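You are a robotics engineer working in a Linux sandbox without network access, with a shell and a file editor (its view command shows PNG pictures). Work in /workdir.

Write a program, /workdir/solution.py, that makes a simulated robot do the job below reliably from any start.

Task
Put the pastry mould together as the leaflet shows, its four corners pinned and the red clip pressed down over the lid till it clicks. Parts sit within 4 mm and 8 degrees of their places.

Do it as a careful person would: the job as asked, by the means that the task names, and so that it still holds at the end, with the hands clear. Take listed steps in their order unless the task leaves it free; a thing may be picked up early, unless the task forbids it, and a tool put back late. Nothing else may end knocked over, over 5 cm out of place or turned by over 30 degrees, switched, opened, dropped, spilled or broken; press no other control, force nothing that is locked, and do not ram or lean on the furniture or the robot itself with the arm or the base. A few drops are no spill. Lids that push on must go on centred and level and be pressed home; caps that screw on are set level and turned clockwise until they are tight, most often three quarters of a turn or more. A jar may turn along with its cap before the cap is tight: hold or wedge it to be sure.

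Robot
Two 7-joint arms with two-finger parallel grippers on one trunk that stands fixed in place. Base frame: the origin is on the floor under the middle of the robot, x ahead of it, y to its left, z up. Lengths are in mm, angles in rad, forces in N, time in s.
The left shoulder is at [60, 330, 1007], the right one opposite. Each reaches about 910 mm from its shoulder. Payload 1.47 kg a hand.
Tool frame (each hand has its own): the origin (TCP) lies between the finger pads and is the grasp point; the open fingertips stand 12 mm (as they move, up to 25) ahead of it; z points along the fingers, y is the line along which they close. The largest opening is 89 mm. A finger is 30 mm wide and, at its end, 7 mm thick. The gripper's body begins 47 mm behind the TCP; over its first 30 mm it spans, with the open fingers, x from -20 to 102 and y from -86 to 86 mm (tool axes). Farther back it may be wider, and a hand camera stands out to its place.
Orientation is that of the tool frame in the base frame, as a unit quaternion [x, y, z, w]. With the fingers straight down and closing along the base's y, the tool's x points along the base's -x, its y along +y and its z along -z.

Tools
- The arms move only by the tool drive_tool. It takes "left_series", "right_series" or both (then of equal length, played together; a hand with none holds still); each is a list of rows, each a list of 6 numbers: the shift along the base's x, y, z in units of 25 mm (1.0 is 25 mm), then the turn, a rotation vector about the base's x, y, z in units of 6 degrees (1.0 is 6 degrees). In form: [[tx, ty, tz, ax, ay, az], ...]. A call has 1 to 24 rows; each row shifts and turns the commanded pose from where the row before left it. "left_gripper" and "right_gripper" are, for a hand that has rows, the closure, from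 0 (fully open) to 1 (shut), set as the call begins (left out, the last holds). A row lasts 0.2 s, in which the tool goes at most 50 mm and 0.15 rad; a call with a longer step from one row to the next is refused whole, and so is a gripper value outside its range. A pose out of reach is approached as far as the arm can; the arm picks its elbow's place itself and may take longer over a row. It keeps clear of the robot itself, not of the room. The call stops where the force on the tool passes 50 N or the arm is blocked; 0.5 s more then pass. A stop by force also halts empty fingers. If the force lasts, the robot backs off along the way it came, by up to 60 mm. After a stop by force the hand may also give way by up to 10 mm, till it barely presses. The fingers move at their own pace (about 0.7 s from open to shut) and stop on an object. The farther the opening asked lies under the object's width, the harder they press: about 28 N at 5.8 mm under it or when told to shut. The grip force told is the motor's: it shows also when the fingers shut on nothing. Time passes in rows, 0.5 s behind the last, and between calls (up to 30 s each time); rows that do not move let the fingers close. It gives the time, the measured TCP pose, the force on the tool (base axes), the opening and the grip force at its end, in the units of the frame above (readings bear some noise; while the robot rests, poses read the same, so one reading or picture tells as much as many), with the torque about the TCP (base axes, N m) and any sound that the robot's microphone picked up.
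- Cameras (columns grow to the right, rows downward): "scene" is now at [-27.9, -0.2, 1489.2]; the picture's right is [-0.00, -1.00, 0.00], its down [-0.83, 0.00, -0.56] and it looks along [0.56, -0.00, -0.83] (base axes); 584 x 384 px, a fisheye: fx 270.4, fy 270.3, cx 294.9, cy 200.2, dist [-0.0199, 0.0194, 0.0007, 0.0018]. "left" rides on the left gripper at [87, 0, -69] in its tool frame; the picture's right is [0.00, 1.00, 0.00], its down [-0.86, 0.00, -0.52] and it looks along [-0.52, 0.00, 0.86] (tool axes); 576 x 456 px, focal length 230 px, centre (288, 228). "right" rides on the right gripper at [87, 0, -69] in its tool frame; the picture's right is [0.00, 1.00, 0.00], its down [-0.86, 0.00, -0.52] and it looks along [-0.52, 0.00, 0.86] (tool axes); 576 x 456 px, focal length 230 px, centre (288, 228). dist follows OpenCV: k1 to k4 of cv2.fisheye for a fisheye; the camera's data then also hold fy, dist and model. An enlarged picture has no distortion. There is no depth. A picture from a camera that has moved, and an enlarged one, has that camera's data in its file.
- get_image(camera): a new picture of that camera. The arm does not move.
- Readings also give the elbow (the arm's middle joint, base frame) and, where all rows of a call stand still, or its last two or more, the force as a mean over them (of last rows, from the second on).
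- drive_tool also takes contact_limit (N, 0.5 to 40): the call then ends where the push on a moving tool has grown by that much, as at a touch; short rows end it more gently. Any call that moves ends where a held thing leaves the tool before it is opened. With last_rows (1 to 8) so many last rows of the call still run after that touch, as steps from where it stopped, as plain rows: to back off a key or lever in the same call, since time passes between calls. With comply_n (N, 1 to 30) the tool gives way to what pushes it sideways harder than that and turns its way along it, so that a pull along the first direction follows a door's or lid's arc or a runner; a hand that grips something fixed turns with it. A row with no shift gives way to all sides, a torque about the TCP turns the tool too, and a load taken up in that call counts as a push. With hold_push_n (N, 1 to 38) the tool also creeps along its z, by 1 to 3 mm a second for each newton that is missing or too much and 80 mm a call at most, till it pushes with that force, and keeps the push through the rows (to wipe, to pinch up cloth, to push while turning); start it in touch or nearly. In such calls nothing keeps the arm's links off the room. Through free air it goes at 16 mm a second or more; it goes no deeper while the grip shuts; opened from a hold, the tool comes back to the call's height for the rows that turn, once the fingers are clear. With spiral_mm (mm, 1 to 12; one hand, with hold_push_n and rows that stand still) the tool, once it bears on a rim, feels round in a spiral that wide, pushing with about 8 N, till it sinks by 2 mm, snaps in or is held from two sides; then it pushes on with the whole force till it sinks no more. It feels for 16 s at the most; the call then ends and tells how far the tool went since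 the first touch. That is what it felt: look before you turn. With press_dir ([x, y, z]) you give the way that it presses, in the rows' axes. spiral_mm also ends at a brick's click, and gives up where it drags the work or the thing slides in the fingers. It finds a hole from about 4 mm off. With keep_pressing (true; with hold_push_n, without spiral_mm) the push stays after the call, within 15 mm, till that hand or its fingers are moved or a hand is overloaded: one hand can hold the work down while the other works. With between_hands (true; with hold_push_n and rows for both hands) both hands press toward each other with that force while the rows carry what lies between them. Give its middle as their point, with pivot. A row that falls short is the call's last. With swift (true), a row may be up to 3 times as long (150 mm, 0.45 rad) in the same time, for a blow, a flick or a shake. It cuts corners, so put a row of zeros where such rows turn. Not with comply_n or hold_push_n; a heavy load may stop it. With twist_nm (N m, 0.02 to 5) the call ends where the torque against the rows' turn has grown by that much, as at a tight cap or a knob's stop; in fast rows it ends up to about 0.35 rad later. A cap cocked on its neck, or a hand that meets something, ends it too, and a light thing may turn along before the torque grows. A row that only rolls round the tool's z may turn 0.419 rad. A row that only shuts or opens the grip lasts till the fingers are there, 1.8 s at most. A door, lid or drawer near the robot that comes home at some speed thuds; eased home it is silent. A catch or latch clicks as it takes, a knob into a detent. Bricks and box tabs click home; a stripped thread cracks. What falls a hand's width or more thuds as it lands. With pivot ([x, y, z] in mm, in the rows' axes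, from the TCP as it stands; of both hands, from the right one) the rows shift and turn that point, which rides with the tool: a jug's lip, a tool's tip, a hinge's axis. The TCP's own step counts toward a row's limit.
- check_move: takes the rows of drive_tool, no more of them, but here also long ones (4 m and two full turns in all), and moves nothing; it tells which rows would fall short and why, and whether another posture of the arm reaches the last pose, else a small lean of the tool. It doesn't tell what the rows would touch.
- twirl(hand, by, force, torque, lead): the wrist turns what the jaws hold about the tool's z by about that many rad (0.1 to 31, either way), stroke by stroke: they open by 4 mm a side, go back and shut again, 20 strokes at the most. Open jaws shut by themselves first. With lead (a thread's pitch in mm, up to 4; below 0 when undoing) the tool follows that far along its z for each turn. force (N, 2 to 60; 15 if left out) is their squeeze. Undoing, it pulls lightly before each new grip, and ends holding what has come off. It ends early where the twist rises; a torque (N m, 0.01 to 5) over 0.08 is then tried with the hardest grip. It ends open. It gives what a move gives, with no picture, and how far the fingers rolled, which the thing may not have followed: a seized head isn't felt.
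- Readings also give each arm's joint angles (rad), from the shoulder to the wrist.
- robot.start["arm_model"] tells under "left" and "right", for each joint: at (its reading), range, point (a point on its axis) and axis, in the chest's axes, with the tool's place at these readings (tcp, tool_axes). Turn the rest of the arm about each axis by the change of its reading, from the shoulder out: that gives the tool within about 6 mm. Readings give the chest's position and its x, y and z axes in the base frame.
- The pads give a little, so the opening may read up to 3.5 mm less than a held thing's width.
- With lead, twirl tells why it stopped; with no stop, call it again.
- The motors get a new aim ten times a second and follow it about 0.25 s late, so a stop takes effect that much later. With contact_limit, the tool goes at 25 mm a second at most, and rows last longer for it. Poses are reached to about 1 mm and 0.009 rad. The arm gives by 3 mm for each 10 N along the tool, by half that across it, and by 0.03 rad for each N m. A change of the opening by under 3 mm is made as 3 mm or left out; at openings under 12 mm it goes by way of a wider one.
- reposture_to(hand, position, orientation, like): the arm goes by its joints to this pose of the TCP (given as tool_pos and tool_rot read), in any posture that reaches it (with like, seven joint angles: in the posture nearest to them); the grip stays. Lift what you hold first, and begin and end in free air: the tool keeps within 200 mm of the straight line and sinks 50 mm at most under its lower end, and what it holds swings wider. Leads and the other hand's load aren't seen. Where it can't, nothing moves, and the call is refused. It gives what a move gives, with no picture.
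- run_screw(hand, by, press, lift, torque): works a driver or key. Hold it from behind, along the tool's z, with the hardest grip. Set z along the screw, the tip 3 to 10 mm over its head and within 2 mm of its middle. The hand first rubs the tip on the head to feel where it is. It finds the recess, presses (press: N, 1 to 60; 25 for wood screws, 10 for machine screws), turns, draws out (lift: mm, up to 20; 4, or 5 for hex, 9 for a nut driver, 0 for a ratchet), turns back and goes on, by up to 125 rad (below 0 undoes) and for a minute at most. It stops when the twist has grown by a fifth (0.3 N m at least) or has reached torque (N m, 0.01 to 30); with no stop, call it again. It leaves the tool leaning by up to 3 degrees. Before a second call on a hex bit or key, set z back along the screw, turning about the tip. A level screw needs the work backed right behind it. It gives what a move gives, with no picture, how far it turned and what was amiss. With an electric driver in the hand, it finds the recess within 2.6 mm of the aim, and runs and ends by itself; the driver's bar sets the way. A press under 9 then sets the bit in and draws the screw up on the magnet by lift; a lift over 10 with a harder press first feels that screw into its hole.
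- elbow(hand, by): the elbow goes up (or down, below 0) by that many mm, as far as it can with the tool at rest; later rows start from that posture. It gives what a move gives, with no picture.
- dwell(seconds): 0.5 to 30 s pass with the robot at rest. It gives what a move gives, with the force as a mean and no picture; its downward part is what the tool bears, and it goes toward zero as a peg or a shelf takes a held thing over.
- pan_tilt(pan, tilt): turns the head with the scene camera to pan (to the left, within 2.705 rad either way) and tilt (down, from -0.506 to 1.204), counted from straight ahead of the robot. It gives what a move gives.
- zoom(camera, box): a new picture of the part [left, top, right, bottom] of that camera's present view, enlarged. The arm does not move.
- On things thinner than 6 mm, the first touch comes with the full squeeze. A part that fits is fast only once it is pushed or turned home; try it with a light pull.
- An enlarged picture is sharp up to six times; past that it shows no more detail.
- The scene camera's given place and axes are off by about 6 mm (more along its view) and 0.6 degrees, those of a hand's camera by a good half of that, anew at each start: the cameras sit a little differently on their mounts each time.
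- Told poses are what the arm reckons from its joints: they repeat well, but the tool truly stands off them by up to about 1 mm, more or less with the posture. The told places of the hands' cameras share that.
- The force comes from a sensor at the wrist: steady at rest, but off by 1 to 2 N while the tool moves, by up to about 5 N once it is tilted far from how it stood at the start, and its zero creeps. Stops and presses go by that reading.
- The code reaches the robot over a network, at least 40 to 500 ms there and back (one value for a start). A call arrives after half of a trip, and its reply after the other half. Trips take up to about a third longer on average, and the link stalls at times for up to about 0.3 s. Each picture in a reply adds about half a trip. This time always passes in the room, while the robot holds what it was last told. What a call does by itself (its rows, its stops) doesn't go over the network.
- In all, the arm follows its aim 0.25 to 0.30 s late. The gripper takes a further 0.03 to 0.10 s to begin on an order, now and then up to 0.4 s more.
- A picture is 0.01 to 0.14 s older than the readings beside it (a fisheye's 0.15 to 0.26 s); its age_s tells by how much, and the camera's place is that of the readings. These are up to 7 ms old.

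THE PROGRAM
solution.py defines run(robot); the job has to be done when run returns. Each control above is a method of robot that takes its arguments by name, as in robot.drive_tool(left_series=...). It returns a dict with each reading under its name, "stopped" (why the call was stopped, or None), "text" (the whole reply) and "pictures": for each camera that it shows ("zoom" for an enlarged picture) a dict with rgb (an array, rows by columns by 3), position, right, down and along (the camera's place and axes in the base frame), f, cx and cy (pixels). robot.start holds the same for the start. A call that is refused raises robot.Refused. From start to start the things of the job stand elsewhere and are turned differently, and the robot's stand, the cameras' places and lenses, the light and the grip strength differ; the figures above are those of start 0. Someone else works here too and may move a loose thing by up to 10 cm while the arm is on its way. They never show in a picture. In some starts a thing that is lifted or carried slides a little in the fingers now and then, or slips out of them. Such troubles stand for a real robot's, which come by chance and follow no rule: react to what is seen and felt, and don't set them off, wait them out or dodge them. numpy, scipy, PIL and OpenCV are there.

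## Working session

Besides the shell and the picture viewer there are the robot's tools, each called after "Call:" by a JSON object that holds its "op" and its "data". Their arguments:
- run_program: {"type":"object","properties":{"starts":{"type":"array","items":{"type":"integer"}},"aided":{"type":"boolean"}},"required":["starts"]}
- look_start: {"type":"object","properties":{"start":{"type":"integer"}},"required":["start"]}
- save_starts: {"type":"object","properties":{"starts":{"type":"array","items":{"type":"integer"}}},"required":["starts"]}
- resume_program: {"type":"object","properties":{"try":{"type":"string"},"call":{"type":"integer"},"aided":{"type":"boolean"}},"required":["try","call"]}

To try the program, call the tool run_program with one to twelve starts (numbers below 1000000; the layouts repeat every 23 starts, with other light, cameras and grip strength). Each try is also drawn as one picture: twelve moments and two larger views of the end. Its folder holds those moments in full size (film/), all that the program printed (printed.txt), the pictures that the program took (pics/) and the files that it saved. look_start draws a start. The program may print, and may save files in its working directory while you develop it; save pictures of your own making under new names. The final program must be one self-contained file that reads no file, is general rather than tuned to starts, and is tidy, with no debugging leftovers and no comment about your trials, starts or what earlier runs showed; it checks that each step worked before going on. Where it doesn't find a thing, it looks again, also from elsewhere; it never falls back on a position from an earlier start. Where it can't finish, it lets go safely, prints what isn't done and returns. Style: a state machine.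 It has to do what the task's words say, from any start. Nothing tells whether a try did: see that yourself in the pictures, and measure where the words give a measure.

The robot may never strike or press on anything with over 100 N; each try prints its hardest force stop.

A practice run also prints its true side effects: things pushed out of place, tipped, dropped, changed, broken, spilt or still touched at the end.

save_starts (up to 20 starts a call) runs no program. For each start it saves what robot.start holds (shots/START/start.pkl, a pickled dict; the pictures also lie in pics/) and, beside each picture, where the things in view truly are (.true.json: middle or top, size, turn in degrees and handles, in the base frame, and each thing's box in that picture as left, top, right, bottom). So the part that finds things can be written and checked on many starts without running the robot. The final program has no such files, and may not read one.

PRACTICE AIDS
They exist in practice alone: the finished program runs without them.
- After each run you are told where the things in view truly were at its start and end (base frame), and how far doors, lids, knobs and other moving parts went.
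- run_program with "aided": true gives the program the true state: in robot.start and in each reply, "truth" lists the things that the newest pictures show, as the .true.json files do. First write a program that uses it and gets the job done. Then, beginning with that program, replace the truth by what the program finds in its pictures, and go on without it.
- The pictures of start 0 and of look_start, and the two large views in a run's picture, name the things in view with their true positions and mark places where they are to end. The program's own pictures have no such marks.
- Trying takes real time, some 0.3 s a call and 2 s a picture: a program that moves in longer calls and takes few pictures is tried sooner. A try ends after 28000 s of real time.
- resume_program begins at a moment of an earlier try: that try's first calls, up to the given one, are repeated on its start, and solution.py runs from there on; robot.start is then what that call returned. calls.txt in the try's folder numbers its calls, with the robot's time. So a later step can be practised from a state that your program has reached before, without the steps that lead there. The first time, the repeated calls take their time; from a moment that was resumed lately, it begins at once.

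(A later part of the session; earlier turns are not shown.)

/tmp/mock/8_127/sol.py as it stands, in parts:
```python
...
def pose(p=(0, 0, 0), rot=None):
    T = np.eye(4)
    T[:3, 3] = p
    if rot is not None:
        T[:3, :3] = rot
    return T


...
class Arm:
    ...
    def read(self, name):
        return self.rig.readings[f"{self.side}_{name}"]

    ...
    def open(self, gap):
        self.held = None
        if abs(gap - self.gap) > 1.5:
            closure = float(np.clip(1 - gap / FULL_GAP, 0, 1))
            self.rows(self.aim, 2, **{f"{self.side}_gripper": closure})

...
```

```bash
cd /workdir; for d in 1_122 4_123; do tail -12 /tmp/mock/$d/printed.txt | cut -c1-200; done; for d in 2_125 7_126 8_127 19_128; do echo == $d; grep -E 'TROUBLE|\*\* |COLLISION|WRONG' /tmp/mock/$d/log.txt | cut -c1-190 | head -30; done
```

```text
  File "sol.py", line 1199, in look
    return self.rig.zoom(self.side, self.mount, middle,
           ~~~~~~~~~~~~~^^^^^^^^^^^^^^^^^^^^^^^^^^^^^^^
                         size * np.clip(scale * half / size[1], 1 / 12, 1 / 2), size)
                         ^^^^^^^^^^^^^^^^^^^^^^^^^^^^^^^^^^^^^^^^^^^^^^^^^^^^^^^^^^^^
  File "sol.py", line 2445, in zoom
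    v=_zoom(self,camera,mount,*a); v.n=_S.n; v.cam=camera; return v
  File "sol.py", line 1136, in zoom
    picture = self.call("zoom", camera=camera, box=box_)["pictures"]["zoom"]
              ~~~~~~~~~~~~~~~~~~~~~~~~~~~~~~~~~~~~~~~~~~~~~~~~~~~~~~^^^^^^^^
TypeError: 'int' object is not subscriptable
MOCK seated 4/12 calls 267 101s
    views += [arm.look(part.centre, part.shape.radius + 25), rig.glance(part.centre, 200)]
                                                             ~~~~~~~~~~^^^^^^^^^^^^^^^^^^
  File "sol.py", line 1148, in glance
    return self.zoom("scene", self.head, middle, np.array([half, half]), size)
           ~~~~~~~~~^^^^^^^^^^^^^^^^^^^^^^^^^^^^^^^^^^^^^^^^^^^^^^^^^^^^^^^^^^
  File "sol.py", line 2445, in zoom
    v=_zoom(self,camera,mount,*a); v.n=_S.n; v.cam=camera; return v
  File "sol.py", line 1136, in zoom
    picture = self.call("zoom", camera=camera, box=box_)["pictures"]["zoom"]
              ~~~~~~~~~~~~~~~~~~~~~~~~~~~~~~~~~~~~~~~~~~~~~~~~~~~~~~^^^^^^^^
TypeError: 'int' object is not subscriptable
MOCK seated 4/12 calls 234 99s
== 2_125
  ** COLLISION 0.9
  ** COLLISION 1.0
  ** slid
  ** slipped pin [ 541.8 -259.9  859.8] yaw -56.0 tilt 1.6
  ** now pin [ 641.2 -248.   756.2] yaw 166.7 tilt 89.9
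!! TROUBLE the pin slipped out of the right hand
  ** slipped pin [ 420.6 -177.   864.8] yaw -129.1 tilt 0.2
  ** now pin [ 450.6 -135.9  745.2] yaw 52.3 tilt 90.0
!! TROUBLE the pin slipped out of the right hand
  ** slipped pin [358.7 -76.8 870.7] yaw -90.0 tilt 0.2
  ** now pin [382.9 -47.8 785.8] yaw -128.1 tilt 141.5
!! TROUBLE the pin slipped out of the right hand
  ** slipped pin [ 573.6 -136.1  829.2] yaw -121.1 tilt 89.9
  ** now pin [ 560.6 -118.1  745.2] yaw -126.0 tilt 90.0
!! TROUBLE the pin slipped out of the right hand
  ** slid
  ** slipped pin [358.7 -76.8 867.2] yaw 90.0 tilt 0.3
  ** now pin [ 373.4 -127.6  746.8] yaw 106.2 tilt 92.2
!! TROUBLE the pin slipped out of the right hand
!! TROUBLE no hand can take the pin
!! TROUBLE no hand can take the pin
!! TROUBLE no hand can take the pin
!! TROUBLE no hand can take the pin
!! TROUBLE no hand can take the pin
!! TROUBLE no hand can take the pin
!! TROUBLE no hand can take the pin
!! TROUBLE no hand can take the pin
!! TROUBLE no hand can take the pin
!! TROUBLE no hand can take the pin
!! TROUBLE no hand can take the pin
== 7_126
  ** COLLISION 1.0
  ** COLLISION 0.8
  ** slipped pin [561.   73.4 864.8] yaw -24.0 tilt 0.5
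  ** now pin [532.2 155.2 745.2] yaw 106.3 tilt 90.0
!! TROUBLE the pin slipped out of the right hand
  ** slid
  ** slipped pin [441.5 116.6 856.4] yaw -90.0 tilt 0.2
  ** now pin [392.3 128.3 751.9] yaw -12.1 tilt 90.8
!! TROUBLE the pin slipped out of the left hand
  ** slipped pin [586.8  23.6 864.8] yaw -0.0 tilt 0.1
  ** now pin [523.1  33.9 745.2] yaw -175.3 tilt 90.0
  ** now pin [405.4 181.6 745.2] yaw 165.3 tilt 90.0
!! TROUBLE the pin slipped out of the right hand
  ** WRONG corner pin [405.0, 182.0, 745.0] 165 90 <> pin [392.4 128.5 749.7] yaw -11.8 tilt 91.2
  ** slipped pin [470.3 118.2 864.8] yaw -0.0 tilt 0.3
  ** now pin [447.1 137.1 748.1] yaw -48.9 tilt 94.1
  ** now pin [406.5 186.2 745.2] yaw 166.5 tilt 90.0
!! TROUBLE the pin slipped out of the right hand
  ** slipped pin [447.1 137.1 829.1] yaw -48.9 tilt 94.1
  ** now pin [451.3 137.3 748.1] yaw -51.2 tilt 94.1
!! TROUBLE the pin slipped out of the right hand
!! TROUBLE the right arm finds no clear way
!! TROUBLE the right arm finds no clear way
!! TROUBLE the right arm finds no clear way
!! TROUBLE the right arm finds no clear way
!! TROUBLE the right arm finds no clear way
!! TROUBLE the right arm finds no clear way
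!! TROUBLE the right arm finds no clear way
!! TROUBLE the right arm finds no clear way
!! TROUBLE the right arm finds no clear way
== 8_127
  ** COLLISION 1.0
  ** COLLISION 0.9
  ** COLLISION 1.0
  ** slipped pin [521.1  57.4 864.8] yaw -143.9 tilt 0.5
  ** now pin [573.4 100.1 745.2] yaw 54.3 tilt 90.0
!! TROUBLE the pin slipped out of the right hand
  ** slipped pin [ 664.9 -288.3  826.8] yaw -0.0 tilt 0.0
  ** now pin [ 549.  -330.2  756.2] yaw -63.1 tilt 89.9
!! TROUBLE the pin slipped out of the right hand
  ** slid
  ** slipped pin [ 420.8 -230.3  864.6] yaw -124.0 tilt 0.4
  ** now pin [ 364.4 -275.7  745.2] yaw -135.6 tilt 90.0
!! TROUBLE the pin slipped out of the right hand
  ** slipped pin [ 374.1 -139.7  871.1] yaw -79.5 tilt 7.6
  ** now pin [ 435.7 -628.9  745.2] yaw -176.3 tilt 90.0
!! TROUBLE the pin slipped out of the right hand
  ** COLLISION 1.0
!! TROUBLE the right arm finds no clear way
  ** slipped pin [ 474.7 -260.1  831.7] yaw -75.6 tilt 89.9
  ** now pin [ 485.7 -238.2  745.2] yaw -76.6 tilt 90.0
!! TROUBLE the pin slipped out of the right hand
!! TROUBLE the pin slipped out of the right hand
!! TROUBLE the pin is not where it was
== 19_128
  ** COLLISION 1.0
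  ** COLLISION 0.8
  ** slipped pin [392.9 157.5 881.8] yaw -45.0 tilt 1.0
  ** now pin [362.7 254.9 745.2] yaw 168.0 tilt 90.0
!! TROUBLE the pin slipped out of the left hand
!! TROUBLE the right arm finds no clear way
!! TROUBLE the right arm finds no clear way
!! TROUBLE the right arm finds no clear way
!! TROUBLE the right arm finds no clear way
!! TROUBLE the right arm finds no clear way
!! TROUBLE the right arm finds no clear way
!! TROUBLE the right arm finds no clear way
!! TROUBLE the right arm finds no clear way
!! TROUBLE the right arm finds no clear way
!! TROUBLE the right arm finds no clear way
!! TROUBLE the right arm finds no clear way
!! TROUBLE the right arm finds no clear way
!! TROUBLE the right arm finds no clear way
```

```bash
cd /workdir; cat dev/hook.py; cat dev/sum.py
```

```text
# ---- dev only: logging
import time as _t, pickle as _pk
def yaw_of(T): return math.atan2(T[1,0],T[0,0])/DEG
np.set_printoptions(precision=1,suppress=True,linewidth=200)
_LOG=open('log.txt','w'); _VIEWS=[]
def _log(*a): print(*a,file=_LOG,flush=True)
class _S: n=0; job=None; truth={}; sounds=[]; stock={}
_TN={'mould sole':SOLE,'long mould wall':LONG,'short mould wall':SHORT,'corner pin':PIN,'mould lid':LID,'pastry chimney':CHIMNEY,'lid clip':CLIP}
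_call=Rig.call
def call(self,control,**a):
    _S.n+=1
    try: r=_call(self,control,**a)
    except Refusal:
        _S.n-=1; _log('     REFUSED',control,*((np.round(self.readings[a['hand']+'_joint angles'],2).tolist(),np.round(a['like'],2).tolist()) if 'like' in a else ())); raise
    if control=='zoom' and r.get('truth'): _S.truth[_S.n]=r['truth']
    snd=['| '+l for l in r['text'].split('\n') if 'heard' in l.lower() or 'sound' in l.lower()]
    if control in('drive_tool','reposture_to') :
        h=a.get('hand') or ('left' if 'left_series' in a else 'right')
        _log('     #%d %.0fs %s %s n%s %s'%(_S.n,r['clock'],control[:5],h[0],len(a.get(h+'_series',[])),{k:v for k,v in a.items() if k in('contact_limit','hold_push_n')} or ''),r[h+'_tool_pos'],'F',r[h+'_ft_force'],'gap',r[h+'_finger_gap'],('TOUCH' if 'as was asked' in r['stopped'] else 'STOP '+r['stopped'][:150]) if r['stopped'] else '',*snd)
    elif snd: _log('     #%d'%_S.n,*snd)
    return r
Rig.call=call
_zoom=Rig.zoom
def zoom(self,camera,mount,*a):
    v=_zoom(self,camera,mount,*a); v.n=_S.n; v.cam=camera; return v
Rig.zoom=zoom
def _desc(th): return '%s %s yaw %.1f tilt %.1f'%(th.shape.name,th.centre,yaw_of(th.T),tilt_of(th.T))
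def _dump(tag,views,things):
    _VIEWS.append((tag,_S.n,[(v.n,v.cam,v.T,v.told,v.mount.wood,[(next(k for k,s in (('fore',FOREARM),('upper',UPPER_ARM),(None,h.shape)) if s is h.shape) or round(2*abs(h.shape.solids[0].T[1,3])-6.5),h.T) for h in v.hands]) for v in views],[(t.shape.name,t.T.copy()) for t in things if hasattr(t.shape,'name')]))
    _pk.dump(_VIEWS,open('fits.pkl','wb'))
def _wrap(name):
    f=getattr(Job,name)
    def g(self,*a,**k):
        _S.job=self; t=_t.process_time()
        if name in _SAVE: _save(self,name)
        if name in('release','press'): _log('  height',self.part.shape.name,self.place.misfit(self.part,self.sole)[0])
        _log('== %s #%d'%(name,_S.n),self.part.shape.name if self.part else '')
        try: r=f(self,*a,**k)
        except Trouble as e: _log('!! TROUBLE',e); raise
        except Impasse: _log('!! IMPASSE'); raise
        except Exception: import traceback; _log('!! BUG',traceback.format_exc()); raise
        if name in('choose','prepare') and r==self.approach:
            p=self.pick; _log('  plan',_desc(self.part),p.arm.side,'w',p.grip.width,'gap',p.gap,'skew',p.grip.skew,'feel',p.grip.feel,'lean %.0f cost %.1f'%(lean_of(p.tool(self.part)),p.cost),'aside',self.is_aside,'%.1fs'%(_t.process_time()-t))
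        if name in('calibrate','survey'): _log('  table %.1f'%self.rig.table,*[np.r_[m.error[:3],m.error[3:]/DEG*10] for m in(self.rig.head,self.rig.left.mount,self.rig.right.mount)],_desc(self.sole) if self.all_of(SOLE) else '')
        if name=='finish':
            for p in self.places:
                if p.part: _log('  final',p.shape.name,*p.misfit(p.part,self.sole))
        return r
    setattr(Job,name,g)
for _n in 'survey seek calibrate prepare choose approach grasp carry hand_over set_down insert press release recover finish give_up put_away'.split():
    if hasattr(Job,_n): _wrap(_n)
_bf=best_fit
def best_fit(views,shape,guesses,others,spread=None):
    r=_bf(views,shape,guesses,others,spread); _S.bf=[round(m,2) for m,_ in r[:3]]; return r
_confirm=Job.confirm
def confirm(self,thing,views):
    b=thing.T; r=_confirm(self,thing,views); _log('  confirm',_desc(thing),'moved %.1f %.1f'%apart(b,thing.T),*_S.bf,r); _dump('confirm',views,self.rig.things); return r
Job.confirm=confirm
_gone=Job.is_gone
def is_gone(self,thing,views,*a):
    _S.bf=None; r=_gone(self,thing,views,*a)
    if _S.bf and _S.bf[0]<0.33: _log('  gone?',_desc(thing),*_S.bf,r)
    return r
Job.is_gone=is_gone
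_gauge=Job.gauge
def gauge(self,arm,views,mould=False):
    b=arm.hold
    try: r=_gauge(self,arm,views,mould)
    finally: _dump('gauge',views,self.rig.things)
    d=arm.hold@inv(b); c=apply(b,arm.held.shape.centre)
    _log('  gauge #%d'%_S.n,'d',apply(d,c)-c,rotvec(d[:3,:3])/DEG,'m %.2f'%merit(views,arm.held,self.rig.things),'sole %.2f'%merit(views,self.sole,self.rig.things) if mould else '',*(self.place.misfit(arm.held,self.sole)[:1] if mould else ()),'wob',*[np.r_[v.error[:3],v.error[3:]/DEG*10] for v in views if mould])
    return r
Job.gauge=gauge
_rum=Job.rummage
def rummage(self,views,point):
    if len(views)<9: return
    old=list(self.rig.things); _rum(self,views,point)
    for th in self.rig.things:
        if th not in old: _log('  ** rummaged',_desc(th),'%.2f'%merit(views,th,self.rig.things))
Job.rummage=rummage
_stock=Job.take_stock
def take_stock(self,views,low,high,*a):
    old=list(self.rig.things); t0=_t.process_time(); _stock(self,views,low,high,*a)
    if len(views)<9: _rum(self,views,(np.r_[low,0]+np.r_[high,1520])/2)
    for th in self.rig.things:
        if th not in old: _log('  found',_desc(th),'%.2f'%merit(views,th,self.rig.things))
    for th in old:
        if th not in self.rig.things: _log('  lost',_desc(th))
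    tr={(t['name'],*t['centre']):t for v in views for t in _S.truth.get(v.n,[]) if t['name'] in _TN}
    _S.stock[_S.n]=(list(tr.values()),low,high,[(t.shape.name,t.T.copy()) for t in old if hasattr(t.shape,'name')]); _pk.dump(_S.stock,open('truth.pkl','wb'))
    for t in tr.values():
        if not((np.array(t['centre'][:2])>low)&(np.array(t['centre'][:2])<high)).all(): continue
        c=[th for th in self.rig.things if th.shape is _TN[t['name']]]; th=min(c,key=lambda th:np.linalg.norm(th.centre-t['centre'])) if c else None
        if not th or np.linalg.norm(th.centre-t['centre'])>6 or abs(tilt_of(th.T)-t['tilt'])>8: _log('  ** WRONG',t['name'],t['centre'],t['yaw'],t['tilt'],'<>',th and _desc(th))
    _log("  stock %.0fs"%(_t.process_time()-t0)); _dump('stock',views,self.rig.things)
Job.take_stock=take_stock
_mv=Job.mould_views
def mould_views(self):
    v=_mv(self); _S.mv=v; return v
Job.mould_views=mould_views
_rel=Job.release
def release(self):
    try: return _rel(self)
    finally: _dump('release',_S.mv,self.rig.things); _log('  misfit',*self.place.misfit(self.part,self.sole),'OK' if self.place.part else 'NOT OK','m %.2f'%merit(_S.mv,self.part,self.rig.things))
Job.release=release

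_wm=Job.watch_mould
def watch_mould(self,views,*a):
    b={id(p):p.centre for p in self.seated}; r=_wm(self,views,*a)
    for pl in self.places:
        if pl.part and (pl.part in r or np.linalg.norm(pl.part.centre-b[id(pl.part)])>1.5): _log('  watch',_desc(pl.part),pl.part.centre-b[id(pl.part)],*pl.misfit(pl.part,self.sole),'m %.2f'%merit(views,pl.part,self.rig.things),'AMISS' if pl.part in r else '')
    if not a: _dump('watch',views,self.rig.things)
    return r
Job.watch_mould=watch_mould
_fm=Job.follow_mould
def follow_mould(self,views,g):
    b=self.sole.T; _fm(self,views,g)
    if apart(b,self.sole.T)[0]>.01: _log('  ** sole followed',_desc(self.sole),'%.1f %.1f'%apart(b,self.sole.T))
Job.follow_mould=follow_mould
import os as _os
_SAVE='choose approach grasp carry insert press release recover finish survey'.split()
_SH={s.name:s for s in (SOLE,LONG,SHORT,PIN,LID,CHIMNEY,CLIP,WALL_BOARD,LID_BOARD,LEAFLET)}; _SH['unseen']=UNSEEN
class _P(_pk.Pickler):
    def persistent_id(s,o):
        if o is _S.job.rig.robot: return 'robot'
        if isinstance(o,type) and globals().get(o.__name__) is o and not o.__module__.startswith(('numpy','scipy')): return 'cls'+o.__name__
        if isinstance(o,Shape): return o.name
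        if o is UNSEEN: return 'unseen'
        if isinstance(o,np.ndarray) and o.ndim==3 and o.dtype==np.uint8: return 'img%d,%d'%o.shape[:2]
def _save(job,name):
    _os.makedirs('st',exist_ok=True)
    try:
        with open('st/%d_%s.pkl'%(_S.n,name),'wb') as f: _P(f).dump(job)
    except Exception as e: _log('save failed',repr(e))
def _load(path,robot):
    class U(_pk.Unpickler):
        def persistent_load(s,k):
            if k=='robot': return robot
            if k.startswith('cls'): return globals()[k[3:]]
            if k.startswith('img'): return np.zeros((*map(int,k[3:].split(',')),3),np.uint8)
            return _SH[k]
        def find_class(s,m,n): return globals()[n] if n in globals() and isinstance(globals()[n],type) and not m.startswith(('numpy','scipy')) else super().find_class(m,n)
    return U(open(path,'rb')).load()
def _resume(robot,path):
    job=_load(path,robot); n,name=_os.path.basename(path)[:-4].split('_',1); _S.n=int(n); _S.job=job
    for k,v in vars(Job.__new__(Job)).items(): job.__dict__.setdefault(k,v)
    job.rig.readings.update({k:v for k,v in robot.start.items() if k!='pictures'})
    return job,name
import sys,glob,re
# compact log: sum.py run-prefix [level]
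lv=int(sys.argv[2]) if len(sys.argv)>2 else 0
for d in sorted(glob.glob('/tmp/mock/'+sys.argv[1][1:] if sys.argv[1][0]=='m' else '/workdir/runs/'+sys.argv[1]+'*')):
    print('#####',d.split('/')[-1]); last=''
    for l in open(d+'/log.txt'):
        l=l.rstrip()
        if l.startswith('=='): last=l
        if l.startswith('  plan'):
            l=re.sub(r'yaw | skew 0| feel False| aside False| cost|\.\d(?=[ \]])|\.(?=[ \]])','',l); l=re.sub(' +',' ',l)
            if lv or re.search('skew|feel|aside',l) : print(last.split()[2],l[:130])
        elif l.startswith(('!!','  **')): print(last,l[:170])
        elif l.startswith('  misfit'):
            if lv or 'NOT' in l: print('   ',last[11:],re.sub(r'(\.\d)\d+',r'\1',l))
        elif l.startswith('  lost') or (lv>1 and l.startswith('  found')) or (lv and l.startswith('  final')): print(re.sub(r'(\.\d)\d+',r'\1',l))
        elif lv and re.match('== (hand_over|set_down|survey|seek|put_away|press)',l): print('   ',l)
    t=open(d+'/printed.txt').read().strip().split('\n')
    print('  >>',*( [x[:200] for x in t[-8:]] if any('Traceback' in x for x in t) else [x[:200] for x in t[-2 if t[-1].startswith('MOCK') else -1:]]),sep='\n  ' if any('Traceback' in x for x in t) else ' ')
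```

```bash
cd /workdir; grep -n SOLEMOVE -B3 -A10 dev/mock.py | cut -c1-220; sed -n 1,215p dev/src/50_robot.py
```

```text
100-        return d
101-    def reply(s,stopped=None,text='',**k):
102-        s.n+=1; s.clock+=1.5
103:        if os.environ.get('SOLEMOVE') and s.n>80 and rnd.random()<float(os.environ['SOLEMOVE']) and all(np.linalg.norm(a.T[:3,3]-s.sole.centre)>220 for a in s.arms.values()):
104-            mv=[s.sole,*s.seated]; far=rnd.choice([6,15,50])
105-            for k in range(200):
106-                M=pose(s.sole.centre+np.r_[rnd.normal(0,far,2),0])@turn(Z,rnd.normal(0,far/5))@pose(-s.sole.centre); P=apply(M,s.sole.skin)
107-                if P[:,0].min()>s.near+10 and distances(P,[t for t in s.things if t not in mv]).min()>15:
108-                    for t in mv: t.T=M@t.T
109-                    _log('  ** sole moved',_desc(s.sole)); break
110-        if rnd.random()<MOVE:
111-            th=rnd.choice([t for t in s.things if t.shape in TIPS])
112-            if th not in s.seated and th.shape is not PIN and all(np.linalg.norm(a.T[:3,3]-th.centre)>150 for a in s.arms.values()): _log('  ** moved',_desc(th)); s.drop(th,90,True)
113-        return dict(s.r,stopped=stopped,text=text,clock=s.clock,pictures=k)
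# ---------------------------------------------------------------- the robot

HOVER, LIFT, RELEASE = 70, 45, 11
CARRY, TRAVEL_HEIGHTS = (28, 85), (105, 150, 190, 240, 300)


class Trouble(Exception):
    """Things are not as they were thought to be."""


class Refusal(Trouble):
    """The robot would not carry out a call."""


def between(A, B, count):
    """Poses along the straight way from A to B, B included."""
    twist = rotvec(B[:3, :3] @ A[:3, :3].T)
    return [pose(A[:3, 3] + u * (B[:3, 3] - A[:3, 3]), spin(u * twist) @ A[:3, :3])
            for u in np.arange(1, count + 1) / count]


def backed(T, by):
    """The tool pose, drawn back along its fingers."""
    return T @ pose((0, 0, -by))


class Rig:
    """The robot, and what it knows of the things on the worktop."""

    def __init__(self, robot):
        self.robot, self.readings = robot, dict(robot.start)
        self.left, self.right = self.arms = Arm(self, "left", 1), Arm(self, "right", -1)
        self.head, self.lens = Mount(6, 0.6), robot.start["pictures"]["scene"]
        self.table, self.worktop = WORKTOP, None
        self.things = [Thing(UNSEEN, pose((0, 0, WORKTOP)))]

    def call(self, control, **arguments):
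        try:
            reply = getattr(self.robot, control)(**arguments)
        except self.robot.Refused as refusal:
            raise Refusal(f"{control} was refused: {refusal}") from refusal
        self.readings.update(reply)
        for arm in self.arms:
            if arm.held:
                arm.held.T = arm.T @ arm.hold
        return reply

    def other(self, arm):
        return self.right if arm is self.left else self.left

    def hazard(self, points, load):
        """How much harm the load could do, or come to, if it fell at each of these points."""
        reach, others = 50 + 0.6 * load.shape.radius, [thing for thing in self.things if thing is not load]
        mould = [thing for thing in others if thing.shape is SOLE]
        clutter = [thing for thing in others if thing.shape is not WALL_BOARD or load.shape is SOLE]
        return (ramp(self.worktop.clearance(points, mould), reach, 0)
                + 0.4 * ramp(self.worktop.clearance(points, clutter), reach / 2, 0)
                + 2 * ramp(self.worktop.inset(points), reach, 0))

    def face_worktop(self):
        self.call("pan_tilt", pan=0, tilt=0.9)
        self.lens = self.call("get_image", camera="scene")["pictures"]["scene"]

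    def zoom(self, camera, mount, middle, half, size):
        half = np.minimum(half, np.array(size) / 2)
        middle = np.clip(middle, half, size - half)
        box_ = [float(v) for v in (*(middle - half), *(middle + half))]
        picture = self.call("zoom", camera=camera, box=box_)["pictures"]["zoom"]
        return View(picture, mount, [piece for arm in self.arms for piece in arm.body()])

    def glance(self, point, half=150):
        """An enlarged picture from the head, of what lies within half of the point."""
        lens = self.lens
        q = apply(inv(pose_of(lens)), point)
        angle = math.atan2(math.hypot(q[0], q[1]), q[2])
        bent = angle * np.polyval([*lens["dist"][::-1], 1], angle ** 2)
        middle = np.array([lens["cx"], lens["cy"]]) + lens["f"] * bent * unit(q[:2])
        size = lens["rgb"].shape[1::-1]
        half = max(lens["f"] * half / np.linalg.norm(q), size[0] / 12)
        return self.zoom("scene", self.head, middle, np.array([half, half]), size)

    def leeway(self, tool, gap, things):
        """How much room the hand would have to spare among the things and over the worktop."""
        hand = hand_shape(round(gap))
        points = apply(tool, hand.skin)
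        return (np.minimum(distances(points, things), points[:, 2] - self.table) - hand.margin).min()


class Arm:
    """One arm with its hand and camera. hold is the pose of the held thing in the tool frame."""

    def __init__(self, rig, side, sign):
        self.rig, self.side, self.sign = rig, side, sign
        start = rig.robot.start
        chest = pose(start["chest position"], np.array(start["chest axes"]).T)
        self.chain = Chain(start["arm_model"][side], chest)
        self.lens, self.mount = start["pictures"][side], Mount(3.5, 0.35)
        self.camera = inv(self.T) @ pose_of(self.lens)
        self.aim = self.T
        self.held = self.hold = self.width = None
        self.home = downward((250, sign * 640, 1050), 180 + sign * 20)

    def read(self, name):
        return self.rig.readings[f"{self.side}_{name}"]

    @property
    def T(self):
        return pose(self.read("tool_pos"), Rotation.from_quat(self.read("tool_rot")).as_matrix())

    @property
    def q(self):
        return np.array(self.read("joint angles"))

    @property
    def gap(self):
        return self.read("finger_gap")

    def limbs(self, q):
        joints = self.chain.forward(q[None])[1][0]
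        return [Thing(shape, frame(joints[a], (0.3, 1, 0.2), joints[b] - joints[a]))
                for shape, a, b in ((FOREARM, 3, 5), (UPPER_ARM, 1, 3))]

    def body(self):
        return [Thing(hand_shape(round(self.gap)), self.T)] + self.limbs(self.q)

    def look(self, point, half):
        """An enlarged picture from the hand, of what lies within half of the point."""
        lens, q = self.lens, apply(inv(self.T @ self.camera), point)
        size, scale = np.array(lens["rgb"].shape[1::-1]), lens["f"] / max(q[2], 20)
        middle = np.array([lens["cx"], lens["cy"]]) + scale * q[:2]
        return self.rig.zoom(self.side, self.mount, middle,
                             size * np.clip(scale * half / size[1], 1 / 12, 1 / 2), size)

    def move(self, control, goal, **arguments):
        """Make one moving call. True if a touch ended it."""
        stopped = self.rig.call(control, **arguments)["stopped"]
        off, turned = apart(goal, self.T)
        loaded = np.linalg.norm(self.read("ft_force")) > 3
        self.aim = goal if not stopped and (loaded or off < 1.3 and turned < 0.6) else self.T
        for arm in self.rig.arms:
            arm.check_hold()
        touched = "as much as was asked" in (stopped or "")
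        if stopped and not touched and (self.held or "left the tool" not in stopped):
            raise Trouble(f"the {self.side} arm was stopped: {stopped}")
        return touched

    def check_hold(self):
        """Fingers that have closed further have lost their part, which then lies nobody knows where."""
        if self.held and self.gap < self.width - max(1.3, 0.2 * self.width):
            lost, self.held = self.held, None
            if self.rig.other(self).held is not lost:
                self.rig.things.remove(lost)
            raise Trouble(f"the {lost.shape.name} slipped out of the {self.side} hand")

    def play(self, way, **options):
        """Go through the poses, one to a row. True if a touch ended them."""
        for first in range(0, len(way), 24):
            stretch = [self.aim, *way[first:first + 24]]
            rows = [[*(B[:3, 3] - A[:3, 3]) / 25, *rotvec(B[:3, :3] @ A[:3, :3].T) / (6 * DEG)]
                    for A, B in zip(stretch, stretch[1:])]
            if self.move("drive_tool", stretch[-1], **{f"{self.side}_series": np.array(rows).tolist()}, **options):
                return True
        return False

    def rows(self, goal, count, **options):
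        return self.play(between(self.aim, goal, count), **options)

    def drive(self, goal, step=40.0, limit=None):
        """Go straight to the goal, or till the push has grown by limit. True after such a touch."""
        if max(apart(goal, self.aim)) < 0.01:
            return False
        options = {"contact_limit": limit} if limit else {}
        for _ in range(2):
            off, turned = apart(goal, self.aim)
            count = max(1, math.ceil(max(off / step, turned / min(7, 1.5 * step))))
            if self.rows(goal, count, **options):
                return True
            if apart(goal, self.T)[0] < 5:
                return False
        raise Trouble(f"the {self.side} arm does not get to where it should")

    def trim(self, goal, point):
        """Take up what the point, which rides with the tool, is left beside its place at the goal."""
        for _ in range(2):
            error = (apply(goal, point) - apply(self.T, point)) * (1, 1, 0)
            if np.linalg.norm(error) > 0.45:
                self.aim = shifted(goal, -error)
                self.rows(goal, 1)

    def feel(self, goal, slow=8.0, limit=5.0):
        """Go to the goal, the last stretch slowly. True if a touch came first."""
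        way = goal[:3, 3] - self.aim[:3, 3]
        if np.linalg.norm(way) > slow + 3 and self.drive(shifted(goal, -slow * unit(way)), 5, limit):
            return True
        return self.drive(goal, 1.5, limit)

    def push_down(self, force):
        """Press down with this force for a moment. True if that made something click."""
        self.rows(self.aim, 8, hold_push_n=force, press_dir=[0, 0, -1])
        self.aim = self.T
        return any(sound in self.rig.readings["text"] for sound in ("click", "snap"))

    def open(self, gap):
        self.held = None
        if abs(gap - self.gap) > 1.5:
            closure = float(np.clip(1 - gap / FULL_GAP, 0, 1))
            self.rows(self.aim, 2, **{f"{self.side}_gripper": closure})

    def seize(self, thing, grip):
        """Shut on the thing; a wrong opening means that it is not what was caught."""
        self.open(0)
        if not max(1.3, grip.width - 4.5) < self.gap < grip.width + 2.5:
            self.open(self.gap + RELEASE)
            raise Trouble(f"the {self.side} hand did not close rightly on the {thing.shape.name}")
        self.held, self.hold, self.width = thing, inv(grip.T), self.gap
```

```bash
cd /workdir; sed -n 216,410p dev/src/50_robot.py; cat dev/st.py
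```

```text
        thing.T = self.T @ self.hold

    def draw_back(self):
        options = [backed(self.aim, HOVER), shifted(self.aim, HOVER * Z), backed(self.aim, 30)]
        for T, room in zip(options, self.chain.onward(self.q, options)[1]):
            if room > -0.05:
                self.drive(T, 12)
                return

    def let_go(self):
        self.open(self.width + RELEASE)
        self.draw_back()

    def obstacles(self):
        return [thing for thing in self.rig.things if thing is not self.held] + self.rig.other(self).body()

    def extent(self):
        """Points on the hand and its load, in the tool frame, and their margins."""
        hand = hand_shape(round(self.gap))
        load = apply(self.hold, self.held.shape.skin[::3]) if self.held else np.zeros((0, 3))
        return np.concatenate([hand.skin, load]), np.concatenate([hand.margin, np.zeros(len(load))])

    def leeway(self, tools, floor=0):
        """The least room to spare, for the hand and its load, at each of the tool poses."""
        things, (skin, margin) = self.obstacles(), self.extent()
        ways = (apply(tool, skin) for tool in tools)
        return np.array([(np.minimum(distances(points, things), points[:, 2] - self.rig.table - floor)
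                          - margin).min() for points in ways])

    def height(self, tool):
        """How high the hand and its load would be over the worktop."""
        return apply(tool, self.extent()[0])[:, 2].min() - self.rig.table

    def sweep(self, tools, floor=0):
        """The room to spare at the tighter end of the way through the tool poses, and at its tightest."""
        spare, inner = self.leeway(tools, floor), []
        for A, B, a, b in zip(tools, tools[1:], spare, spare[1:]):
            inner += between(A, B, math.ceil(np.dot(apart(A, B), (1, 2.5)) / max(4, min(a, b)) + 0.01))[:-1]
        return min(spare[0], spare[-1]), min([*spare, *self.leeway(inner, floor)])

    def straight_is_clear(self, A, B, spare=-np.inf):
        """Whether the straight way leaves that much to spare, and is nowhere much tighter than at its ends."""
        off, turned = apart(A, B)
        ends, least = self.sweep([A] + between(A, B, math.ceil(max(off / 20, turned / 8, 1))))
        return least >= max(spare, min(ends, 12) - 1)

    def swing_is_clear(self, start, end):
        count = math.ceil(np.abs(end - start).max() / 0.1) + 2
        ends, least = self.sweep(self.chain.forward(np.linspace(start, end, count))[0], 70)
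        return least >= max(8, min(ends, 28) - 3)

    def overhead(self, tool, posture, height):
        """A pose over this one, drawn in if need be, with hand and load that high, and its posture."""
        rise = height - self.height(tool)
        if rise <= 1:
            return tool, posture
        inward = unit((self.chain.shoulder - tool[:3, 3]) * (1, 1, 0))
        options = [shifted(tool, rise * (Z + k * inward)) for k in (0, 0.25, 0.5, 0.8, -0.3, 1.3)]
        options += [backed(tool, rise / max(-tool[2, 2], 0.5))]
        postures, rooms = self.chain.onward(posture, options)
        return next(((T, q) for least in (0.01, -0.08) for T, q, room in zip(options, postures, rooms)
                     if room > least and self.straight_is_clear(tool, T)), None)

    def swing(self, goal, q, splits=3):
        """Go by the joints; a way that the robot refuses is taken in halves."""
        try:
            self.move("reposture_to", goal, hand=self.side, position=goal[:3, 3].tolist(), like=q.tolist(),
                      orientation=Rotation.from_matrix(goal[:3, :3]).as_quat().tolist())
        except Refusal:
            if not splits:
                raise
            halfway = (self.q + q) / 2
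            self.swing(self.chain.forward(halfway[None])[0][0], halfway, splits - 1)
            self.swing(goal, q, splits - 1)
        if apart(goal, self.T)[0] > 8:
            raise Trouble(f"the {self.side} arm does not get to where it should")

    def lane(self, start, end):
        """Corners of the level way between two points on which a fall of the load would do least harm."""
        nodes = np.array(list(itertools.product(range(280, 761, 60), range(-480, 601, 60))))
        reach = np.linalg.norm(nodes - self.chain.shoulder[:2], axis=1)
        nodes = np.vstack([start, end, nodes[(reach > 300) & (reach < 650)]])
        lines = np.linspace(nodes[:, None], nodes[None], 14)
        cost = np.linalg.norm(lines[-1] - lines[0], axis=2) * (1 + 8 * self.rig.hazard(lines, self.held).mean(0))
        onward, way = csgraph.dijkstra(cost + 60, indices=1, return_predecessors=True)[1], [0]
        while way[-1] != 1:
            way.append(onward[way[-1]])
        return nodes[way]

    def glide(self, lane, goal, posture):
        """Poses that carry the load along the lane, as low as what stands there allows, or None."""
        load = apply(self.hold, self.held.shape.centre)
        along = np.cumsum([0, *np.linalg.norm(np.diff(lane, axis=0), axis=1)])
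        count = math.ceil(max(along[-1] / 30, np.abs(posture - self.q).max() / 0.085, 2))
        steps = np.arange(count + 1)
        points = np.column_stack([np.interp(steps / count * along[-1], along, side) for side in lane.T])
        tools = [self.aim, *self.chain.forward(np.linspace(self.q, posture, count + 1))[0][1:-1], goal]
        tools = [shifted(T, [*(point - apply(T, load)[:2]), -self.height(T)]) for T, point in zip(tools, points)]
        ends = np.array([[self.height(self.aim)], [self.height(goal)]])
        rows = np.array([steps, steps[::-1]])
        heights = np.maximum(np.minimum(CARRY[self.held.shape is not SOLE], (ends + 15 * rows).min(0)),
                             (ends - 22 * rows).max(0))
        needs = np.minimum(23, (self.leeway([self.aim, goal])[:, None] + 10 * rows).min(0)) - 1
        raised = np.zeros(count + 1)
        for k in steps:
            while self.leeway([shifted(tools[k], heights[k] * Z)])[0] < needs[k]:
                raised[k] = heights[k] = heights[k] + 8
                if heights[k] > TRAVEL_HEIGHTS[2]:
                    return None
        heights = np.maximum(heights, (raised - 22 * np.maximum(0, np.abs(steps[:, None] - steps) - 1)).max(1))
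        way = [shifted(T, height * Z) for T, height in zip(tools, heights)]
        q, least = self.q, min(0.03, self.chain.onward(self.q, [self.aim])[1][0] - 0.03)
        for T in [*way, goal]:
            (q,), (room,) = self.chain.onward(q, [T])
            if room < least:
                return None
        strides = np.array([apart(A, B) for A, B in zip(way, way[1:])])
        if np.abs(q - posture).max() > 0.6 or (strides > (49, 8.4)).any() or (self.leeway(way) < needs - 3).any():
            return None
        return way if self.sweep(way)[1] > 4 and self.straight_is_clear(self.aim, way[0]) else None

    def route(self, goal):
        """Stretches of the way to the goal: straight if that is near and clear, low with a load, else overhead.

        Each stretch is a list of poses, with the posture to swing to or with None for rows.
        """
        (off, turned), posture = apart(self.aim, goal), self.chain.postures([goal])[0][0]
        if (off < 130 and turned < 30 and np.abs(posture - self.q).max() < 0.8 + off / 500
                and self.straight_is_clear(self.aim, goal, 5)):
            return [([goal], None)]
        if self.held:
            ends = np.array([apply(T @ self.hold, self.held.shape.centre)[:2] for T in (self.aim, goal)])
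            for lane in (self.lane(*ends), ends):
                way = self.glide(lane, goal, posture)
                if way:
                    return [(way[:1], None), (way[1:], None), ([goal], None)]
        leaving = functools.cache(lambda height: self.overhead(self.aim, self.q, height))
        arriving = functools.cache(lambda height: self.overhead(goal, posture, height))
        middle = downward((380, self.sign * 300, self.rig.table + 340), 180)
        for detour in ([], [(middle, self.chain.postures([middle])[0][0])]):
            for heights in sorted(itertools.product(TRAVEL_HEIGHTS, repeat=2), key=max):
                stops = [leaving(heights[0]), *detour, arriving(heights[1])]
                if all(stops) and all(self.swing_is_clear(a[1], b[1]) for a, b in zip(stops, stops[1:])):
                    return [([stops[0][0]], None), *(([T], q) for T, q in stops[1:]), ([goal], None)]
        return None

    def follow(self, route):
        for way, posture in route:
            if posture is not None:
                self.swing(way[0], posture)
            elif len(way) > 1:
                self.play(way)
            else:
                self.drive(way[0])

    def travel(self, goal):
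        route = self.route(goal)
        if not route:
            raise Trouble(f"the {self.side} arm finds no clear way")
        self.follow(route)

    def park(self):
        if apart(self.T, self.home)[0] > 30:
            self.travel(self.home)

    def viewpoint(self, point, distance, yaw, slant):
        """A tool pose from which the camera sees the point, toward yaw and slant degrees off plumb."""
        inward = unit((self.chain.shoulder - point) * (1, 1, 0))
        options = []
        for pull, swerve in itertools.product((0, 0.2, 0.4, 0.6), (0, 25, -25, 50, -50)):
            heading = turn(Z, yaw + swerve)
            way = unit(apply(heading, (math.sin(slant * DEG), 0, -math.cos(slant * DEG))) - pull * inward)
            tool = frame((0, 0, 0), heading[:3, 1], way) @ turn(Y, 13)
            options.append(shifted(tool, point - distance * way - apply(tool, self.camera[:3, 3])))
        room = self.chain.postures(options)[1]
        return next((T for T, r in zip(options, room) if r > 0.08 and self.leeway([T])[0] > 20), None)

    def inspect(self, point, half, yaws, distance=260, slant=20):
        """Pictures of the point from each of these sides that the arm can get to."""
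        views = []
        for yaw in yaws:
            tool = self.viewpoint(np.array(point, float), distance, yaw, slant)
            if tool is not None:
                self.travel(tool)
                views.append(self.look(point, half))
        return views


# exec me: loads the sources and gives load(run, file) -> job with a stub robot
import sys,os,glob,pickle
os.makedirs('/tmp/st',exist_ok=True); os.chdir('/tmp/st')
src=''.join(open(p).read() for p in sorted(glob.glob('/workdir/dev/src/*.py')))+open('/workdir/dev/hook.py').read()
open('sol.py','w').write(src); exec(compile(src,'sol.py','exec')); _SAVE=[]
class Stub:
    class Refused(Exception): pass
def load(run,name):
    r=Stub(); job=_load('/workdir/runs/%s/st/%s.pkl'%(run,name),r); _S.job=job; return job
```

```bash
cd /workdir; sed -i 's/            for k in range(200):\n                M=pose/XX/' dev/mock.py; python3 - <<'EOF'
s=open('/workdir/dev/mock.py').read()
s=s.replace("            for k in range(200):\n                M=pose(s.sole","            for _k in range(200):\n                M=pose(s.sole")
open('/workdir/dev/mock.py','w').write(s)
EOF
for d in 19_128 7_126; do echo == $d; n=$(grep -n 'no clear way' /tmp/mock/$d/log.txt | head -1 | cut -d: -f1); sed -n "$((n-14)),$((n+12))p" /tmp/mock/$d/log.txt | cut -c1-200; ls /tmp/mock/$d/st | sort -n | tail -12 | tr '\n' ' '; done
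```

```text
== 19_128
     #219 328s repos l n0  [ 250.  640. 1050.] F [0.0, 0.0, 0.0] gap 0 
     #222 333s drive l n2  [ 250.  640. 1050.] F [0.0, 0.0, 0.0] gap 88.8 
     #223 334s repos l n0  [ 392.4  163.3 1019.9] F [0.0, 0.0, 0.0] gap 88.8 
     #225 338s repos l n0  [ 387.   158.1 1019.9] F [0.0, 0.0, 0.0] gap 88.8 
     #227 340s repos l n0  [ 391.1  151.9 1019.9] F [0.0, 0.0, 0.0] gap 88.8 
  found pin [362.9 255.  743. ] yaw -12.2 tilt 90.0 0.73
  stock 6s
== choose #228 pin
  plan pin [362.9 255.  743. ] yaw -12.2 tilt 90.0 right w 11 gap 31 skew 0 feel False lean 45 cost 5.5 aside False 0.3s
== approach #228 pin
     #229 344s repos l n0  [ 250.  640. 1050.] F [0.0, 0.0, 0.0] gap 88.8 
     #230 345s repos r n0  [353.6 272.5 892.3] F [0.0, 0.0, 0.0] gap 88.8 
     #232 348s repos r n0  [352.4 238.2 892.3] F [0.0, 0.0, 0.0] gap 88.8 
     #234 351s drive r n2  [352.4 238.2 892.3] F [0.0, 0.0, 0.0] gap 30.999999999999996 
!! TROUBLE the right arm finds no clear way
== recover #234 pin
== seek #234 pin
     #235 352s repos r n0  [ 250. -640. 1050.] F [0.0, 0.0, 0.0] gap 30.999999999999996 
     #238 357s repos l n0  [ 360.8  260.4 1019.9] F [0.0, 0.0, 0.0] gap 88.8 
     #240 360s repos l n0  [ 357.2  253.9 1019.9] F [0.0, 0.0, 0.0] gap 88.8 
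     #242 363s repos l n0  [ 362.9  249.2 1019.9] F [0.0, 0.0, 0.0] gap 88.8 
  confirm pin [362.8 255.1 743.1] yaw 168.0 tilt 90.0 moved 0.2 0.2 0.76 0.7692711260804618
  stock 5s
== choose #243 pin
  plan pin [362.8 255.1 743.1] yaw 168.0 tilt 90.0 right w 11 gap 31 skew 0 feel False lean 45 cost 8.5 aside False 0.3s
== approach #243 pin
     #244 366s repos l n0  [ 250.  640. 1050.] F [0.0, 0.0, 0.0] gap 88.8 
355_choose.pkl 360_recover.pkl 369_approach.pkl 369_choose.pkl 374_recover.pkl 383_approach.pkl 383_choose.pkl 388_recover.pkl 397_approach.pkl 397_choose.pkl 402_recover.pkl 411_choose.pkl == 7_126
     #367 550s repos l n0  [ 444.1  143.  1019.7] F [0.0, 0.0, 0.0] gap 88.8 
     #369 554s repos l n0  [ 440.9  135.6 1019.7] F [0.0, 0.0, 0.0] gap 88.8 
     #371 556s repos l n0  [ 447.6  131.2 1019.7] F [0.0, 0.0, 0.0] gap 88.8 
  confirm pin [523.2  33.8 743.1] yaw 4.6 tilt 90.0 moved 0.1 0.0 0.8 0.7990172788909823
  confirm pin [406.6 186.3 743.1] yaw -13.6 tilt 90.0 moved 0.2 0.0 0.78 0.7826291728964972
  found pin [451.4 137.5 746. ] yaw -51.1 tilt 94.2 0.74
  stock 8s
== choose #372 pin
  plan pin [406.6 186.3 743.1] yaw -13.6 tilt 90.0 right w 11 gap 31 skew 0 feel False lean 45 cost 5.5 aside False 2.4s
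== approach #372 pin
     #373 560s repos l n0  [ 250.  640. 1050.] F [0.0, 0.0, 0.0] gap 88.8 
     #374 561s repos r n0  [396.3 203.9 892.6] F [0.0, 0.0, 0.0] gap 13.999999999999995 
     #376 564s repos r n0  [396.5 168.6 892.6] F [0.0, 0.0, 0.0] gap 13.999999999999995 
     #378 567s drive r n2  [396.5 168.6 892.6] F [0.0, 0.0, 0.0] gap 30.999999999999996 
!! TROUBLE the right arm finds no clear way
== recover #378 pin
== seek #378 pin
     #379 568s repos r n0  [ 250. -640. 1050.] F [0.0, 0.0, 0.0] gap 30.999999999999996 
     #382 573s repos l n0  [ 407.4  192.5 1019.7] F [0.0, 0.0, 0.0] gap 88.8 
     #384 576s repos l n0  [ 400.6  188.2 1019.7] F [0.0, 0.0, 0.0] gap 88.8 
     #386 579s repos l n0  [ 403.7  180.8 1019.7] F [0.0, 0.0, 0.0] gap 88.8 
  confirm pin [523.2  33.8 743.1] yaw 4.6 tilt 90.0 moved 0.1 0.0 0.79 0.7918254300932079
  confirm pin [406.6 186.3 743.1] yaw 166.5 tilt 90.0 moved 0.1 0.1 0.78 0.7825985106925306
  confirm pin [451.4 137.5 746. ] yaw -51.2 tilt 94.2 moved 0.1 0.1 0.64 0.7576535143158666
  stock 6s
== choose #387 pin
  plan pin [406.6 186.3 743.1] yaw 166.5 tilt 90.0 right w 11 gap 31 skew 0 feel False lean 45 cost 8.5 aside False 2.5s
443_choose.pkl 448_recover.pkl 457_approach.pkl 457_choose.pkl 462_recover.pkl 471_approach.pkl 471_choose.pkl 476_recover.pkl 485_approach.pkl 485_choose.pkl 490_recover.pkl 499_choose.pkl 
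```

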